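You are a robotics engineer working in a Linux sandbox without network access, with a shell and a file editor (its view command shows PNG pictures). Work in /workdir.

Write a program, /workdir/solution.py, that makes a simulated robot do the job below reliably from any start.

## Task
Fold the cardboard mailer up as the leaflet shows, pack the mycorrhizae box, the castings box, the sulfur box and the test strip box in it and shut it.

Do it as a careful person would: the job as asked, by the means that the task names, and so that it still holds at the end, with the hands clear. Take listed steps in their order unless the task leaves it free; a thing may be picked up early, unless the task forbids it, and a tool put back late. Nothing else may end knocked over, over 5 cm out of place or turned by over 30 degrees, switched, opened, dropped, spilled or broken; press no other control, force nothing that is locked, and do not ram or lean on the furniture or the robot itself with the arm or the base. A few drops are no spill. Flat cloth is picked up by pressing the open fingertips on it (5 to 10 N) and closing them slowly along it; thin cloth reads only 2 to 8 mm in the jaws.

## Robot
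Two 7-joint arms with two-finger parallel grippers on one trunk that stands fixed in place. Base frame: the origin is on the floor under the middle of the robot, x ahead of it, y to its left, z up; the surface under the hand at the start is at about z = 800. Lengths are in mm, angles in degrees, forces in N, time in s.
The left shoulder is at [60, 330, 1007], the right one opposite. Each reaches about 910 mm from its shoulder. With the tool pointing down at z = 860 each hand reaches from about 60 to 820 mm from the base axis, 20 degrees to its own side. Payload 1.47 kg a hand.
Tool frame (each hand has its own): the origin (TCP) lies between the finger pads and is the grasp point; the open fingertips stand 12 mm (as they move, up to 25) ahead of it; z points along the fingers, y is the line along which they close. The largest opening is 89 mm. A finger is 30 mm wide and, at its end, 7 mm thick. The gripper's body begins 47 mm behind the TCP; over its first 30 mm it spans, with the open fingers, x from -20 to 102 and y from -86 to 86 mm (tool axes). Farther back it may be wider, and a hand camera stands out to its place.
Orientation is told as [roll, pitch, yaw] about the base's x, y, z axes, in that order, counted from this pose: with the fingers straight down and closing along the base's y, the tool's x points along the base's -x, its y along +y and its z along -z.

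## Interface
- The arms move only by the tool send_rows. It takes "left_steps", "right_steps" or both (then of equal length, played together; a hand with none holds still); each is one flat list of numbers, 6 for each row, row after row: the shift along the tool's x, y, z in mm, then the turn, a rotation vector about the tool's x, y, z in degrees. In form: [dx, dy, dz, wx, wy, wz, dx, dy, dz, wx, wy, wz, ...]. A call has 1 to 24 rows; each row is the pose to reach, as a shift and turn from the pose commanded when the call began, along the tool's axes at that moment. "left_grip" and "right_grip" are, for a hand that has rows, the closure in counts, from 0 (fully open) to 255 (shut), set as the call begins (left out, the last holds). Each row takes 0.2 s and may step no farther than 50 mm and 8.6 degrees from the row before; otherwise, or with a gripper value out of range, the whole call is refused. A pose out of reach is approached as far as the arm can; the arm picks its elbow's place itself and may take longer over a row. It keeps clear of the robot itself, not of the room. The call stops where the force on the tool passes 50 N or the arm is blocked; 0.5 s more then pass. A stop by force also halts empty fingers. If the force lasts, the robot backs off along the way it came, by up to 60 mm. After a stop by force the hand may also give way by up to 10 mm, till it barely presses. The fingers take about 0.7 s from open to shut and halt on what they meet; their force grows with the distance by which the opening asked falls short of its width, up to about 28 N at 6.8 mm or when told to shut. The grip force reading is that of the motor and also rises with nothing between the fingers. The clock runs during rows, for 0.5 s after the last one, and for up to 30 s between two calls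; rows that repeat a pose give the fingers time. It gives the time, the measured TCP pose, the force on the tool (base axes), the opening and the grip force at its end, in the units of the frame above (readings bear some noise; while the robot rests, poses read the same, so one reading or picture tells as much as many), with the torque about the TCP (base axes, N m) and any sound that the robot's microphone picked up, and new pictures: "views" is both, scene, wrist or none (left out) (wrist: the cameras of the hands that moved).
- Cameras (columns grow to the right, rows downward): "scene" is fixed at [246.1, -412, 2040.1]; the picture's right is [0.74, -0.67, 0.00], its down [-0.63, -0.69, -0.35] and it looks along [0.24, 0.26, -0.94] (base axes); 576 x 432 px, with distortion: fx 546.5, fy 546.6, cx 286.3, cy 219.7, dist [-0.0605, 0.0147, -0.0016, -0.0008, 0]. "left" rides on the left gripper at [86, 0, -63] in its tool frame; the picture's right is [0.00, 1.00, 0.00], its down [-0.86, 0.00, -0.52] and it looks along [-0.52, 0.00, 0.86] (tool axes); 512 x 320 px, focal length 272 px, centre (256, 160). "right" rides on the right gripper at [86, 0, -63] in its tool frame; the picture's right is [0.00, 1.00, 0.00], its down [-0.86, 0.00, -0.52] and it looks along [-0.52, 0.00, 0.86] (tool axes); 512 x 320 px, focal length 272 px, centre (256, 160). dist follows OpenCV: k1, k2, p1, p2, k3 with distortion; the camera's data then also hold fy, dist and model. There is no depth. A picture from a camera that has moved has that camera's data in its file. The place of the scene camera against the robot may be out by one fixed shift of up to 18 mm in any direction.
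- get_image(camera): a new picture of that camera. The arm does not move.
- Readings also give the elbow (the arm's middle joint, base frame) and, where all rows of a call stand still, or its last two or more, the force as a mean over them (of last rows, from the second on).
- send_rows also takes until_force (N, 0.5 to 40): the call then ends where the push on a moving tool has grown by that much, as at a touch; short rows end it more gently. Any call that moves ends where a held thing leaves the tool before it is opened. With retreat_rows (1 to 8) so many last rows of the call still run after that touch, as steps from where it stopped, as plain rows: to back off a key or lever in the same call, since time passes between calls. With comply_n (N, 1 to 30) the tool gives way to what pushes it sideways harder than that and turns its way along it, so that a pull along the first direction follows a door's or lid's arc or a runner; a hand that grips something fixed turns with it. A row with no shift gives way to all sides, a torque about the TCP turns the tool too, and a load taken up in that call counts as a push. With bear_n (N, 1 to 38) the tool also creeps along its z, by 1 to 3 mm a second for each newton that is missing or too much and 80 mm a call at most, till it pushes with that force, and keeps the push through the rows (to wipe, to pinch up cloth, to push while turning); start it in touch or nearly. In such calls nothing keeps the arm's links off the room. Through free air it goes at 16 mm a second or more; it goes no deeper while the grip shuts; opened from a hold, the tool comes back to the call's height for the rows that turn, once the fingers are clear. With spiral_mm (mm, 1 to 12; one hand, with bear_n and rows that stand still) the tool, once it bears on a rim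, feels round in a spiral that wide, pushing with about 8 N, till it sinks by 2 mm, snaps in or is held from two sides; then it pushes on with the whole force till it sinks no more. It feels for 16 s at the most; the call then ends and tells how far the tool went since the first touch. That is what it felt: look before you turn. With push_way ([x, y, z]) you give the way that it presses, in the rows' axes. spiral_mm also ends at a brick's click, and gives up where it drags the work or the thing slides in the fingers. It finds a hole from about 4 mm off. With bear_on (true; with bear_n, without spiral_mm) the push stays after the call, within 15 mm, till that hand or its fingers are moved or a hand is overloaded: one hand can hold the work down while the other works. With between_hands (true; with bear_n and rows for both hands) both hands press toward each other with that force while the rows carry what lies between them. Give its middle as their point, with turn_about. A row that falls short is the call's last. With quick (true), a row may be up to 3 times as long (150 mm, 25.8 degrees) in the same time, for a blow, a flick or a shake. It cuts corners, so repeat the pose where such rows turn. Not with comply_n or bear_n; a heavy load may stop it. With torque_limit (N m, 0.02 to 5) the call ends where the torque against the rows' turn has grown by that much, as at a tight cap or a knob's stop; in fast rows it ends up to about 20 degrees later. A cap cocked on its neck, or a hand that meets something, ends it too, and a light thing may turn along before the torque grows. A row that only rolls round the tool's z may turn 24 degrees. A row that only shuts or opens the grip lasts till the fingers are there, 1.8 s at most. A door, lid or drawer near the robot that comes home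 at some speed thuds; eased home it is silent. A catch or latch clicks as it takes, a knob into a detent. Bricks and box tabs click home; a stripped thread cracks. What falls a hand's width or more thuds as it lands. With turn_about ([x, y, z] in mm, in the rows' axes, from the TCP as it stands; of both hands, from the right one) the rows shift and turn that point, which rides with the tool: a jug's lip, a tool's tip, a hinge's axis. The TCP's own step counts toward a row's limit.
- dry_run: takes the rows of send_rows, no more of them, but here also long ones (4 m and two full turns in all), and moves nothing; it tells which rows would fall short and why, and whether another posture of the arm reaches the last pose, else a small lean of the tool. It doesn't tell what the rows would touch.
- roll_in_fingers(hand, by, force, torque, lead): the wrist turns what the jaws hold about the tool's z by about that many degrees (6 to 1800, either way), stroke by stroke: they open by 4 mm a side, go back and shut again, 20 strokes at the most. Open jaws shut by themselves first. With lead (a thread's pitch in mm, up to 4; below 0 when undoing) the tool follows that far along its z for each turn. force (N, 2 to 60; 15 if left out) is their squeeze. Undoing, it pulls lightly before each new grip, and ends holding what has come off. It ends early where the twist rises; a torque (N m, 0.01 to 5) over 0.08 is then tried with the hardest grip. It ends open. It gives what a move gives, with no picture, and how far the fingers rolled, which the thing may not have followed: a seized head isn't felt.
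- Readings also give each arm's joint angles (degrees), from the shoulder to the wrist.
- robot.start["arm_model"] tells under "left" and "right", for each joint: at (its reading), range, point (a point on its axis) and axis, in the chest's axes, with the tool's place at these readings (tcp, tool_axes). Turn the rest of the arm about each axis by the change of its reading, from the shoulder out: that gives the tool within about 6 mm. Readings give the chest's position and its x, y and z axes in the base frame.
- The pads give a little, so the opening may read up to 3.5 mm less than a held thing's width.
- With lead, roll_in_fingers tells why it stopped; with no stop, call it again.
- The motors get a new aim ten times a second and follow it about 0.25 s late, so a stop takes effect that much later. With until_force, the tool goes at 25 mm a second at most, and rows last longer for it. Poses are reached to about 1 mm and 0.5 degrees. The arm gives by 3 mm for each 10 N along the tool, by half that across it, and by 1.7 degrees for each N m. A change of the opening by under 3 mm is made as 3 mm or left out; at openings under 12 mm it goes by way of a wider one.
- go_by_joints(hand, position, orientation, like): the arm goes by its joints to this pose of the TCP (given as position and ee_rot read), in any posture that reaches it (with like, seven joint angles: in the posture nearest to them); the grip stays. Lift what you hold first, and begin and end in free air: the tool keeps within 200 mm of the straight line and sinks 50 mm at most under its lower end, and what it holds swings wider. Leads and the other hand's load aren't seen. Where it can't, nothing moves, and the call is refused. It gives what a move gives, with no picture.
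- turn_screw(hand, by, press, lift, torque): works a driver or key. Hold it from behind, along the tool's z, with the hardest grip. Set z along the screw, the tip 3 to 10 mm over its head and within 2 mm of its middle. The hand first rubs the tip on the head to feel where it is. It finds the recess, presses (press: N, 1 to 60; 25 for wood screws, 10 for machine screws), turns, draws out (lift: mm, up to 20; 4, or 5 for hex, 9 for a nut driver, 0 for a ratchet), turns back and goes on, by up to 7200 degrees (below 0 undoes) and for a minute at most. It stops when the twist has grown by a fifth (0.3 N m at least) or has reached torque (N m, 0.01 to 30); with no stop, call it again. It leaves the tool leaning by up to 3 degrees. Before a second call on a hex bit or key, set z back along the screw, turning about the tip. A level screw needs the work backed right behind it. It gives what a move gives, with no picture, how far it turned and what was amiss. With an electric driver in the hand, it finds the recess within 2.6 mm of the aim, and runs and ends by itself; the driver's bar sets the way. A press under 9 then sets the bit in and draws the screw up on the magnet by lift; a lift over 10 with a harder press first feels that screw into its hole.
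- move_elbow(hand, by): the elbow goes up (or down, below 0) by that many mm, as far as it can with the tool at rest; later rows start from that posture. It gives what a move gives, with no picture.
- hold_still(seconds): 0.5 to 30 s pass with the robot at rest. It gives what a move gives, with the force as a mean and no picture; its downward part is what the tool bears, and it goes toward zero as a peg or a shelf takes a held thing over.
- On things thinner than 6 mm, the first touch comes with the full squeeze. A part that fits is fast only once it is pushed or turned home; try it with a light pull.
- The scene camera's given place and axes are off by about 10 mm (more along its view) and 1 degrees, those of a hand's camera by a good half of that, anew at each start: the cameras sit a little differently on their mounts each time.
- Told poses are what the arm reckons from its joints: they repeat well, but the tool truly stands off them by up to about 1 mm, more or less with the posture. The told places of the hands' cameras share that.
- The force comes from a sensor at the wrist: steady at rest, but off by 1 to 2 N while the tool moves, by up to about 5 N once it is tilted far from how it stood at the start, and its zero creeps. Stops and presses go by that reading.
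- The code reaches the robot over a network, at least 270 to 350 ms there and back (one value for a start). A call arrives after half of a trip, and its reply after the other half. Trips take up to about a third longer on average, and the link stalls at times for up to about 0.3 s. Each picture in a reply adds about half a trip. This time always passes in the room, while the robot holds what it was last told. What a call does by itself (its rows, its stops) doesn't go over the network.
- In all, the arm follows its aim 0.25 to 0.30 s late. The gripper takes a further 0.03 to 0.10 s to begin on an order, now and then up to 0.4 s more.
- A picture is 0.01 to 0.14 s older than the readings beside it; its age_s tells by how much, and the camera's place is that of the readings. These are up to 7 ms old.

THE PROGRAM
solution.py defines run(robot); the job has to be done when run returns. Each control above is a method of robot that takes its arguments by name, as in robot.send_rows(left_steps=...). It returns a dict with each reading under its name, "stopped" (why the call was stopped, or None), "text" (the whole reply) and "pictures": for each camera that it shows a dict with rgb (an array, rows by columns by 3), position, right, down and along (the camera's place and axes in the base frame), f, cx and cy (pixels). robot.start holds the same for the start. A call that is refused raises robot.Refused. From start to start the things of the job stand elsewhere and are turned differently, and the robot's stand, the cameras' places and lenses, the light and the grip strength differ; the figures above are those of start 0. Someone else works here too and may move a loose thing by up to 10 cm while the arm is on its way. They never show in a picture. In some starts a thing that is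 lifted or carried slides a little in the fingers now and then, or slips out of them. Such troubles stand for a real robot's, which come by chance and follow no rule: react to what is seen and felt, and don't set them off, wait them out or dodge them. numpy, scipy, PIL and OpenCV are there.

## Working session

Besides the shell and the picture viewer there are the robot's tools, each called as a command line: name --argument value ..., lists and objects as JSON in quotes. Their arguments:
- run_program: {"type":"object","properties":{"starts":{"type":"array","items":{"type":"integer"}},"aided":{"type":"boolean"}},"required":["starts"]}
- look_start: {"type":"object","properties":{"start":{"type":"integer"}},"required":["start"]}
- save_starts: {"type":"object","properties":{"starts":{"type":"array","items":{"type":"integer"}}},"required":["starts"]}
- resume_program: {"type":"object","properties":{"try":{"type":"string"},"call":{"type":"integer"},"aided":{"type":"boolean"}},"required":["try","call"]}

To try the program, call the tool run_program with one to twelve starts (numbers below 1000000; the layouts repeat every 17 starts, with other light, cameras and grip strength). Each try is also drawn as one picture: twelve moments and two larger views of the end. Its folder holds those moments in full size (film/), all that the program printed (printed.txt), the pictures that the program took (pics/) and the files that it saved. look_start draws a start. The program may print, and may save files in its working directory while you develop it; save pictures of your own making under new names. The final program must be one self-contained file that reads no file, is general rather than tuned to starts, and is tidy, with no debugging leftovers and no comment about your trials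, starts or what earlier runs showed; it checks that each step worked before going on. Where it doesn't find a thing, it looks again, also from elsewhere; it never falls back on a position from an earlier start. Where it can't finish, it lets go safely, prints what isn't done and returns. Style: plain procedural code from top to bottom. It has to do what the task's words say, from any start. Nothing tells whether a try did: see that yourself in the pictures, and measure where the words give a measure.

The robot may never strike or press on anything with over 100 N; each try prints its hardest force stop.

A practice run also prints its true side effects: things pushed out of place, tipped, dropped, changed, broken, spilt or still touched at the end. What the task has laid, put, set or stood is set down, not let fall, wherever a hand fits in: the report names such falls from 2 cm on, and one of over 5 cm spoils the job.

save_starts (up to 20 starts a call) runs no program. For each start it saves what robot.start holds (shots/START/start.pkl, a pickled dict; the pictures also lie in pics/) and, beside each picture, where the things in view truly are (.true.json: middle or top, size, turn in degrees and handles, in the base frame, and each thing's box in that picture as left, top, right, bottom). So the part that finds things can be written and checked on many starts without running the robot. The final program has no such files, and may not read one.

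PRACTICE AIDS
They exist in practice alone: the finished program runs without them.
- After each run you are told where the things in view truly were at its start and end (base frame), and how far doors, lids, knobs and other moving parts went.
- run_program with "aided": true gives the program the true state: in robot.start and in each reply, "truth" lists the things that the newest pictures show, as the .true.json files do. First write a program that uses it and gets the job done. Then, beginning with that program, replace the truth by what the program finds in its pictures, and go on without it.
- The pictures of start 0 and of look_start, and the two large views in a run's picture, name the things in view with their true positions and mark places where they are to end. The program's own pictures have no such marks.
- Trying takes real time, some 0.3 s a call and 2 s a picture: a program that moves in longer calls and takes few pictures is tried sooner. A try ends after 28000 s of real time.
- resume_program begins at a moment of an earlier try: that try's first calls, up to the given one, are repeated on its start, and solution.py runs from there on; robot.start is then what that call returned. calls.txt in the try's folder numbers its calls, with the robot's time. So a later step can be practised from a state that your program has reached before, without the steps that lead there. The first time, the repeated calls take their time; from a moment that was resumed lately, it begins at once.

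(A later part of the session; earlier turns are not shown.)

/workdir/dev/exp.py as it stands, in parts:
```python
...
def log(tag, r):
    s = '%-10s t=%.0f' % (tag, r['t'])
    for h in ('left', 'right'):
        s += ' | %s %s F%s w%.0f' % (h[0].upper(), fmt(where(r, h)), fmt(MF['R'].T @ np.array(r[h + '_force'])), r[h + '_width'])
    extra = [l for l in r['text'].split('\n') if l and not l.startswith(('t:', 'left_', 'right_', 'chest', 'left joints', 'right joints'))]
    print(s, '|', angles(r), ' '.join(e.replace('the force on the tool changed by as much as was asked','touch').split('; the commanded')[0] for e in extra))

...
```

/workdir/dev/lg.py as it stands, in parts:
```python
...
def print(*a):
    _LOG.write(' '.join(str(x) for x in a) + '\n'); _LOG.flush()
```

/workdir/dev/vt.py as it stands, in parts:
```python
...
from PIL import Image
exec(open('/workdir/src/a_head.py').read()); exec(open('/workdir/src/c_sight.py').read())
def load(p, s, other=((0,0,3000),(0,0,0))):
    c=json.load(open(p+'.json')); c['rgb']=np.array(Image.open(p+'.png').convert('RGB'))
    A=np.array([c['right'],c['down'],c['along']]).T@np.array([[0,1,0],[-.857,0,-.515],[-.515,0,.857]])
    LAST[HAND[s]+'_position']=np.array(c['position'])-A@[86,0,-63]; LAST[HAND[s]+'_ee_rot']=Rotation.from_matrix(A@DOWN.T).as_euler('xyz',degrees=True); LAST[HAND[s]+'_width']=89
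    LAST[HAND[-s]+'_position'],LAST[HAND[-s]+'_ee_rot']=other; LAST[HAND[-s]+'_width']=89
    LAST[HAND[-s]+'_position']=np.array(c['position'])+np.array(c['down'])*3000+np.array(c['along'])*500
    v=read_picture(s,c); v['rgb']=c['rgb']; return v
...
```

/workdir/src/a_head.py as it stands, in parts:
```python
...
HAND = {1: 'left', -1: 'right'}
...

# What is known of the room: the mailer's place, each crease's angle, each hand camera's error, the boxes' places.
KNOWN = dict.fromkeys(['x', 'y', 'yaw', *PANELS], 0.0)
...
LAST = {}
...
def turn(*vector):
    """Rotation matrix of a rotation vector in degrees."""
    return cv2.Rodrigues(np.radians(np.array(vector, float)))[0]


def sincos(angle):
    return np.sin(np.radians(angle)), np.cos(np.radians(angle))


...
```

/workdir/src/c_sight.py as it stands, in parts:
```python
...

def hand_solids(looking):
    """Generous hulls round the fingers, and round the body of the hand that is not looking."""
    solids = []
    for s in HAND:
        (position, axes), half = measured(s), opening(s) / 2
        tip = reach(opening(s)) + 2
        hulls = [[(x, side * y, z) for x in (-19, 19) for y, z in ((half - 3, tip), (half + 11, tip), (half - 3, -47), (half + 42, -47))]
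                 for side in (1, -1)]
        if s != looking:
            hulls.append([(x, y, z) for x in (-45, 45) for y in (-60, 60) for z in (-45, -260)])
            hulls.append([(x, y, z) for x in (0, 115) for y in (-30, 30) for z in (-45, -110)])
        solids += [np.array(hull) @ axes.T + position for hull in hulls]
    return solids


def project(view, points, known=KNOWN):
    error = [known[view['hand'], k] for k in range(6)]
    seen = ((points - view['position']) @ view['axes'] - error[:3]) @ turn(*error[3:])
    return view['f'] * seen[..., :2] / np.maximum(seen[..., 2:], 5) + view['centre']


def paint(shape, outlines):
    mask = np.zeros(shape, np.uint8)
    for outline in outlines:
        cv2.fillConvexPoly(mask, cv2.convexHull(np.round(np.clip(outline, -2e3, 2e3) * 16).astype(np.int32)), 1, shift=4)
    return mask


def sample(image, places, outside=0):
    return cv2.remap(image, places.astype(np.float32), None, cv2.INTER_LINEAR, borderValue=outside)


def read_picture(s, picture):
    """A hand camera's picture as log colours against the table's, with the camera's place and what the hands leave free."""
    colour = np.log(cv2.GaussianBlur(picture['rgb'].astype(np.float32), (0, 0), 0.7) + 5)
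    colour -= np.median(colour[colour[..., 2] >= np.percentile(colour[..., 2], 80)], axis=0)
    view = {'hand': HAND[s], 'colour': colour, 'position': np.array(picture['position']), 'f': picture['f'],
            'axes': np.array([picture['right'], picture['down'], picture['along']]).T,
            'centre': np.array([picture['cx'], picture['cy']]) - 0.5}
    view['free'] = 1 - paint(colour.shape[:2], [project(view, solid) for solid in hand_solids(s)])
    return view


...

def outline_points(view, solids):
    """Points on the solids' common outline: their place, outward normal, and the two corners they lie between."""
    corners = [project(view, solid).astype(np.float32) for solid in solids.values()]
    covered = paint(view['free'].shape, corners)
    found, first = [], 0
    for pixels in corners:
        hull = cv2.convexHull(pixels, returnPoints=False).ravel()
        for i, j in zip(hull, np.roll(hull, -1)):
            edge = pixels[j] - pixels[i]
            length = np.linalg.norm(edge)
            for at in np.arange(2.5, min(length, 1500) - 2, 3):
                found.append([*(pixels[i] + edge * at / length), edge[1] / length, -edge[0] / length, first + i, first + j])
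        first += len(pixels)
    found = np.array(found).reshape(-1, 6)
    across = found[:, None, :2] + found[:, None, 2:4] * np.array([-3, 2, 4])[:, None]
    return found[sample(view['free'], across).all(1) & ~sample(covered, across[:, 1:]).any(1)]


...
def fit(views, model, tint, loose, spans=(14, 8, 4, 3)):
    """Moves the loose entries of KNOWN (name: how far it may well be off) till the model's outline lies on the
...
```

View /workdir/v/a.png

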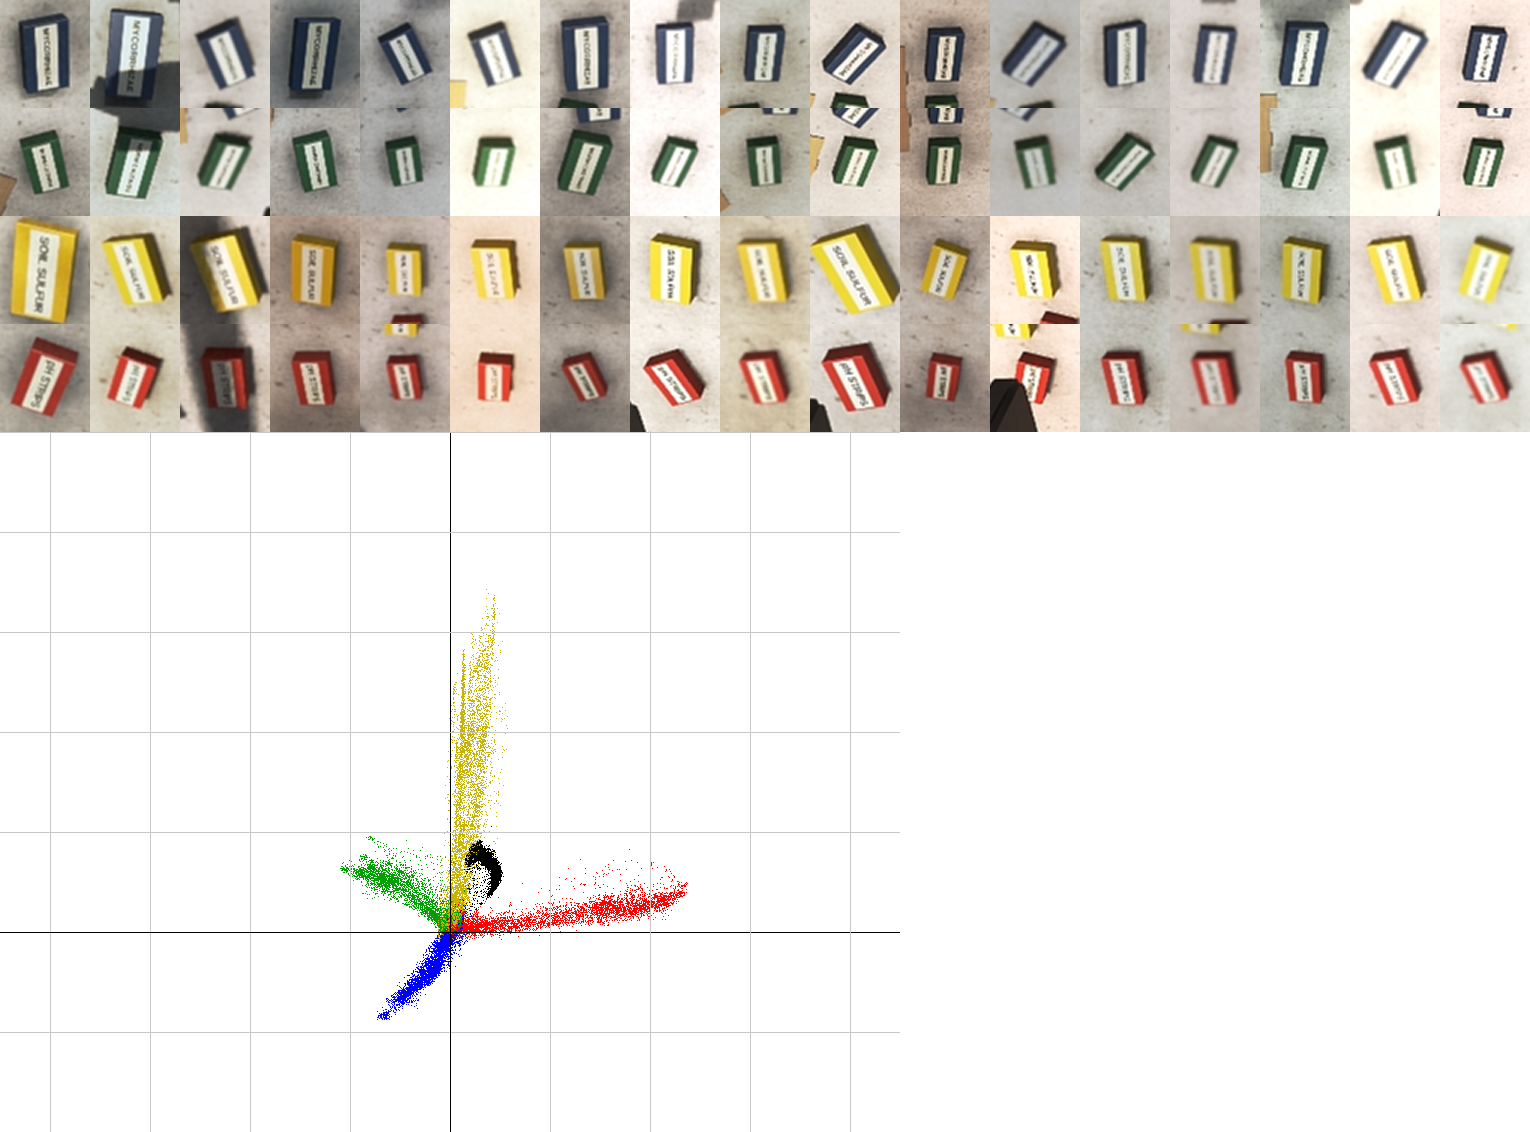

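```bash
cd /workdir; python3 - <<'EOF'
s=open('src/a_head.py').read()
s=s.replace("""# What is known""","""# Each box's colour in the plane of log(R/G) and log(G/B): its direction in degrees, the strength at which
# it begins, and a gain that evens out the four.
BOXES = {'mycorrhizae box': (233, 0.08, 2.0), 'castings box': (143, 0.03, 1.6),
         'sulfur box': (85, 0.4, 0.9), 'test strip box': (9, 0.1, 0.9)}
BOX_SIZE = np.array([62.0, 38.0, 20.0])

# What is known""")
open('src/a_head.py','w').write(s)
s=open('src/c_sight.py').read()
s=s.replace("""def hand_solids""","""def box_solids(known):
    \"\"\"The corners of the box that is being looked for.\"\"\"
    corners = np.array([(x, y, z) for x in (-0.5, 0.5) for y in (-0.5, 0.5) for z in (-0.5, 0.5)]) * BOX_SIZE
    axes = turn(0, 0, known['box yaw']) @ turn(known['box roll'], 0, 0)
    return {'box': corners @ axes.T + [known['box x'], known['box y'], known['box z']]}


def hand_solids""")
s=s.replace("""def outline_points""","""def box_tint(name):
    direction, floor, gain = BOXES[name]
    sine, cosine = sincos(direction)

    def tint(colour):
        red, blue = colour[..., 0] - colour[..., 1], colour[..., 1] - colour[..., 2]
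        return np.float32(np.maximum(gain * (red * cosine + blue * sine - 0.8 * abs(blue * cosine - red * sine) - floor), 0))
    return tint


def search(view, model, tint, prefix, level, radius, yaws):
    \"\"\"Puts a thing where, within the radius of its present place, its outline best encloses its tint.
    Returns the share of the outline's inside that has the tint, less the share of the surroundings.\"\"\"
    centre, cell, eye = np.array([KNOWN[prefix + 'x'], KNOWN[prefix + 'y']]), 2.5, view['position']
    shapes = []
    for yaw in yaws:
        solids = model({**KNOWN, prefix + 'yaw': yaw}).values()
        shapes.append([((eye + (solid - eye) * (level - eye[2]) / np.minimum(solid[:, 2:] - eye[2], -60))[:, :2] - centre) / cell
                       for solid in solids])
    half, margin = int(max(np.abs(np.vstack(shape)).max() for shape in shapes)) + 7, int(radius / cell)
    steps = np.arange(-half - margin, half + margin + 1) * cell
    plane = np.stack(np.broadcast_arrays(centre[0] + steps, centre[1] + steps[:, None], level), axis=-1)
    strength = np.clip(tint(view['colour']) * 5 - 0.6, 0, 1) * view['free']
    top, best = sample(np.float32(strength), project(view, plane)), (-1, 0, 0, 0)
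    for yaw, shape in zip(yaws, shapes):
        inside = paint((2 * half + 1,) * 2, [outline + half for outline in shape])
        ring = cv2.dilate(inside, np.ones((13, 13))) - inside
        _, score, _, place = cv2.minMaxLoc(cv2.matchTemplate(top, np.float32(inside / inside.sum() - ring / ring.sum()), cv2.TM_CCORR))
        best = max(best, (score, *(centre + (np.array(place) - margin) * cell), yaw))
    KNOWN.update(zip((prefix + 'x', prefix + 'y', prefix + 'yaw'), best[1:]))
    return best[0]


def outline_points""")
open('src/c_sight.py','w').write(s)
EOF
cat > dev/v5.py <<'EOF'
exec(open('/workdir/dev/vt.py').read())
np.set_printoptions(suppress=True,linewidth=200); TP=np.load('/workdir/dev/true_poses.npy')
for i in range(17):
    r=pickle.load(open(f'/workdir/shots/{i}/start.pkl','rb')); LAST.update(r)
    for s in (1,-1):
        v=read_picture(s,r['pictures'][HAND[s]]); T={t['name']:t for c in ('left','right','scene') for t in json.load(open(f'/workdir/shots/{i}/pics/000_{c}.true.json'))['things']}
        KNOWN.update({(HAND[s],k):0 for k in range(6)}); KNOWN.update(x=550,y=0); t=time.time()
        a=search(v,mailer_solids,card_tint,'',800,250,range(-48,49,4)); e0=np.array([KNOWN[k] for k in ('x','y','yaw')])-TP[i]
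        q=fit([v],mailer_solids,card_tint,{'x':20,'y':20,'yaw':5,**{(HAND[s],k):(3 if k<3 else 0.5) for k in range(6)}})
        o='%2d %2d %.2f %.2f %s %s'%(i,s,a,q,np.round(e0),np.round(np.array([KNOWN[k] for k in ('x','y','yaw')])-TP[i],1))
        for n in list(BOXES)[1-s:3-s]:
            KNOWN.update({'box x':KNOWN['x']-20,'box y':KNOWN['y']+s*250,'box z':810,'box roll':0})
            a=search(v,box_solids,box_tint(n),'box ',810,190,range(-90,90,10))
            q=fit([v],box_solids,box_tint(n),{'box x':10,'box y':10,'box yaw':15},(6,4,3))
            o+=' | %.2f %.2f %s'%(a,q,np.round(np.array([KNOWN['box '+k] for k in ('x','y','yaw')])-[*T[n]['centre'][:2],T[n]['yaw']]) if n in T else '')
        print(o,round(time.time()-t,1))
EOF
python3 dev/v5.py
```

```text
 0  1 0.74 0.94 [ 0. -1. -1.] [-2.1  2.4  0.2] | 0.35 0.43 [-1.  4.  5.] | 0.48 0.78 [-1.  3.  2.] 0.2
 0 -1 0.61 0.94 [ 3. -3. -1.] [-4.1 -0.9  0.1] | 0.41 0.52 [-2. -1.  0.] | 0.51 0.83 [-2. -2.  0.] 0.2
 1  1 0.76 0.94 [ 5. -1. -2.] [ 1.1 -1.7  0. ] | 0.14 0.30 [-0. -3.  1.] | 0.47 0.52 [ 2. -1.  5.] 0.2
 1 -1 0.87 0.94 [5. 4. 2.] [1.1 4.2 0.7] | 0.43 0.52 [6. 7. 1.] | 0.54 0.81 [8. 5. 0.] 0.2
 2  1 0.93 0.97 [ 2. -3.  1.] [ 1.6  0.1 -0.3] | 0.24 0.35 [11.  6.  5.] | 0.44 0.50 [7. 1. 6.] 0.2
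 2 -1 0.66 0.92 [  4. -11.   1.] [ 3.  -7.  -0.2] | 0.35 0.49 [ 1. -6. -0.] | 0.54 0.87 [ 3. -8. -2.] 0.2
 3  1 0.94 0.95 [-5.  2.  1.] [-3.1  2.7 -0.1] | 0.42 0.60 [-3.  3.  4.] | 0.51 0.77 [-2.  3.  2.] 0.2
 3 -1 0.67 0.95 [15.  2.  1.] [ 6.8 -2.1  0.1] | 0.43 0.48 [10. -2. -0.] | 0.57 0.79 [10. -3. -2.] 0.2
 4  1 0.85 0.94 [ 2.  5. -0.] [-6.2  9.2 -0. ] | 0.33 0.74 [-3. 12.  3.] | 0.51 0.79 [-3. 12.  3.] 0.2
 4 -1 0.87 0.95 [  5. -10.  -0.] [ 6.5 -5.9  0.2] | 0.38 0.72 [11. -8. -2.] | 0.53 0.77 [11. -7. -2.] 0.2
 5  1 0.84 0.93 [ 8. 15. -2.] [ 4.8 11.9  0.1] | 0.02 0.00 [-1. 11.  6.] | 0.35 0.68 [15. 18.  5.] 0.2
 5 -1 0.74 0.94 [-5.  2. -2.] [-3.   1.3 -0.2] | 0.37 0.58 [ 0.  1. -2.] | 0.53 0.80 [-0.  1. -1.] 0.2
 6  1 0.79 0.96 [-7.  1.  0.] [ 3.7 -6.1 -0.5] | 0.35 0.49 [ 9. -7.  1.] | 0.49 0.65 [ 6. -8.  4.] 0.2
 6 -1 0.78 0.95 [ 3. -2.  0.] [ 3.8 -1.9 -0.4] | 0.21 0.47 [ 3. -2.  1.] | 0.55 0.86 [ 4. -2. -1.] 0.2
 7  1 0.83 0.96 [-3. 10.  2.] [5.1 9.5 0.5] | 0.13 0.26 [-0.  7.  7.] | 0.42 0.55 [ 7. 10.  8.] 0.2
 7 -1 0.82 0.94 [-3. -2. -2.] [-4.7 -2.1 -0.6] | 0.42 0.67 [-4. -3. -1.] | 0.53 0.73 [-5. -3. -0.] 0.2
 8  1 0.78 0.97 [-4.  4. -0.] [-11.5   3.6  -0.6] | 0.28 0.43 [-4.  5.  6.] | 0.43 0.69 [-4.  4.  3.] 0.2
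 8 -1 0.84 0.96 [ 3. -3. -0.] [ 5.2 -0.4 -0.3] | 0.35 0.50 [ 5.  1. -1.] | 0.51 0.62 [ 7. -1. -0.] 0.2
 9  1 0.86 0.95 [-4. 11. -2.] [-7.   5.7 -0.8] | 0.24 0.21 [ 3.  8. 15.] | 0.50 0.63 [0. 6. 7.] 0.2
 9 -1 0.68 0.94 [ 4. -4. -2.] [-0.6 -0.5 -0. ] | 0.46 0.53 [ 1. -0.  2.] | 0.57 0.76 [ 2. -1. -1.] 0.2
10  1 0.93 0.96 [-7.  4. -1.] [0.9 1.5 0.4] | 0.33 0.50 [2. 3. 8.] | 0.49 0.69 [2. 2. 5.] 0.2
10 -1 0.87 0.96 [-7. -9. -1.] [ 0.  -5.7  0.3] | 0.40 0.65 [ 4. -6. -2.] | 0.54 0.82 [ 3. -5. -1.] 0.2
11  1 0.63 0.96 [-7. 21. -0.] [8.9 8.6 0.5] | 0.09 0.15 [14. 10. 11.] | 0.33 0.56 [12.  9. -1.] 0.2
11 -1 0.86 0.97 [ 1. -6. -0.] [ 5.3 -2.3 -0.3] | 0.45 0.44 [ 6. -2. -5.] | 0.31 0.55 [ 5. -2. -1.] 0.2
12  1 0.91 0.96 [ 1. -1.  0.] [-2.7  5.4 -0.2] | 0.28 0.31 [1. 8. 9.] | 0.46 0.59 [1. 6. 6.] 0.2
12 -1 0.88 0.96 [8. 1. 0.] [ 2.8 -0.4  0.2] | 0.38 0.54 [ 6.  1. -2.] | 0.56 0.70 [5. 1. 1.] 0.2
13  1 0.88 0.96 [ 1. -4.  1.] [-0.9 -1.5 -0. ] | 0.16 0.29 [-7. -2.  6.] | 0.40 0.47 [ 3. -1.  8.] 0.2
13 -1 0.82 0.96 [11.  3.  1.] [ 2.2 -0.8  0.5] | 0.38 0.46 [ 7. -3. -3.] | 0.52 0.66 [ 9. -3. -2.] 0.2
14  1 0.82 0.93 [-1. -6.  2.] [-8.1 -0.3  0.1] | 0.32 0.53 [-7.  1.  6.] | 0.50 0.73 [-6.  1.  4.] 0.2
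14 -1 0.81 0.95 [11.  4. -2.] [ 4.9 -0.3 -0. ] | 0.41 0.71 [ 8. -0. -0.] | 0.56 0.75 [ 6. -1. -3.] 0.2
15  1 0.82 0.95 [ 7. -4.  1.] [ 3.7 -4.6 -1. ] | 0.08 0.33 [15.  4. -1.] | 0.31 0.56 [14. -3.  3.] 0.2
15 -1 0.88 0.96 [ -8. -11.   1.] [-3.  -6.1  0.2] | 0.36 0.56 [-1. -5. -2.] | 0.54 0.68 [ 1. -5.  1.] 0.2
16  1 0.84 0.96 [1. 8. 0.] [ 3.2  5.8 -0.2] | 0.21 0.26 [0. 4. 6.] | 0.45 0.55 [9. 6. 6.] 0.2
16 -1 0.73 0.95 [1. 8. 0.] [ 0.7  3.5 -0.2] | 0.31 0.72 [3. 2. 1.] | 0.52 0.75 [ 5.  1. -2.] 0.2
```

```bash
cd /workdir; python3 - <<'EOF'
s=open('src/c_sight.py').read()
s=s.replace("""    colour = np.log(cv2.GaussianBlur(picture['rgb'].astype(np.float32), (0, 0), 0.7) + 5)
    colour -= np.median(colour[colour[..., 2] >= np.percentile(colour[..., 2], 80)], axis=0)
""","""    smooth = cv2.GaussianBlur(picture['rgb'].astype(np.float32), (0, 0), 0.7)
    colour = np.log(smooth + 4)
    unclipped = colour[smooth.max(2) < 245]
    colour -= np.median(unclipped[unclipped[:, 2] >= np.percentile(unclipped[:, 2], 85)], axis=0)
""")
open('src/c_sight.py','w').write(s)
EOF
sed -i "s/(233, 0.08, 2.0)/(233, 0.05, 2.2)/" src/a_head.py; python3 dev/v5.py | awk '$2==1' | cut -c1-12,45-
```

```text
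 0  1 0.74 02] | 0.38 0.51 [-1.  4.  4.] | 0.48 0.78 [-1.  3.  2.] 0.2
 1  1 0.76 0 ] | 0.21 0.48 [ 1. -3.  2.] | 0.47 0.55 [ 2. -1.  5.] 0.2
 2  1 0.93 03] | 0.30 0.50 [7. 3. 4.] | 0.44 0.50 [7. 1. 6.] 0.2
 3  1 0.94 01] | 0.46 0.70 [-3.  3.  3.] | 0.51 0.77 [-2.  3.  2.] 0.2
 4  1 0.84 0 ] | 0.39 0.76 [-4. 12.  3.] | 0.51 0.79 [-3. 12.  3.] 0.2
 5  1 0.85 01] | 0.11 0.25 [1. 9. 8.] | 0.37 0.65 [14. 18.  6.] 0.2
 6  1 0.79 05] | 0.39 0.49 [ 8. -7.  2.] | 0.49 0.62 [ 7. -7.  4.] 0.2
 7  1 0.82 0| 0.29 0.50 [6. 8. 5.] | 0.46 0.55 [ 7. 10.  7.] 0.2
 8  1 0.77 0-0.6] | 0.33 0.51 [-5.  6.  6.] | 0.43 0.69 [-4.  4.  4.] 0.2
 9  1 0.86 08] | 0.31 0.38 [ 1.  6. 11.] | 0.50 0.63 [0. 6. 8.] 0.2
10  1 0.93 0| 0.37 0.50 [2. 2. 8.] | 0.49 0.69 [2. 2. 5.] 0.2
11  1 0.63 0| 0.15 0.24 [13.  7. 17.] | 0.33 0.59 [12.  9. -1.] 0.2
12  1 0.91 02] | 0.32 0.33 [1. 8. 7.] | 0.46 0.59 [1. 6. 6.] 0.2
13  1 0.87 0 ] | 0.23 0.35 [-5. -1.  7.] | 0.40 0.47 [ 3. -1.  8.] 0.2
14  1 0.82 01] | 0.36 0.55 [-7.  0.  5.] | 0.50 0.73 [-6.  1.  4.] 0.2
15  1 0.88 0 ] | 0.29 0.33 [11. -2. 10.] | 0.37 0.62 [13. -3.  3.] 0.2
16  1 0.84 0| 0.35 0.42 [8. 5. 7.] | 0.48 0.62 [8. 6. 5.] 0.2
```

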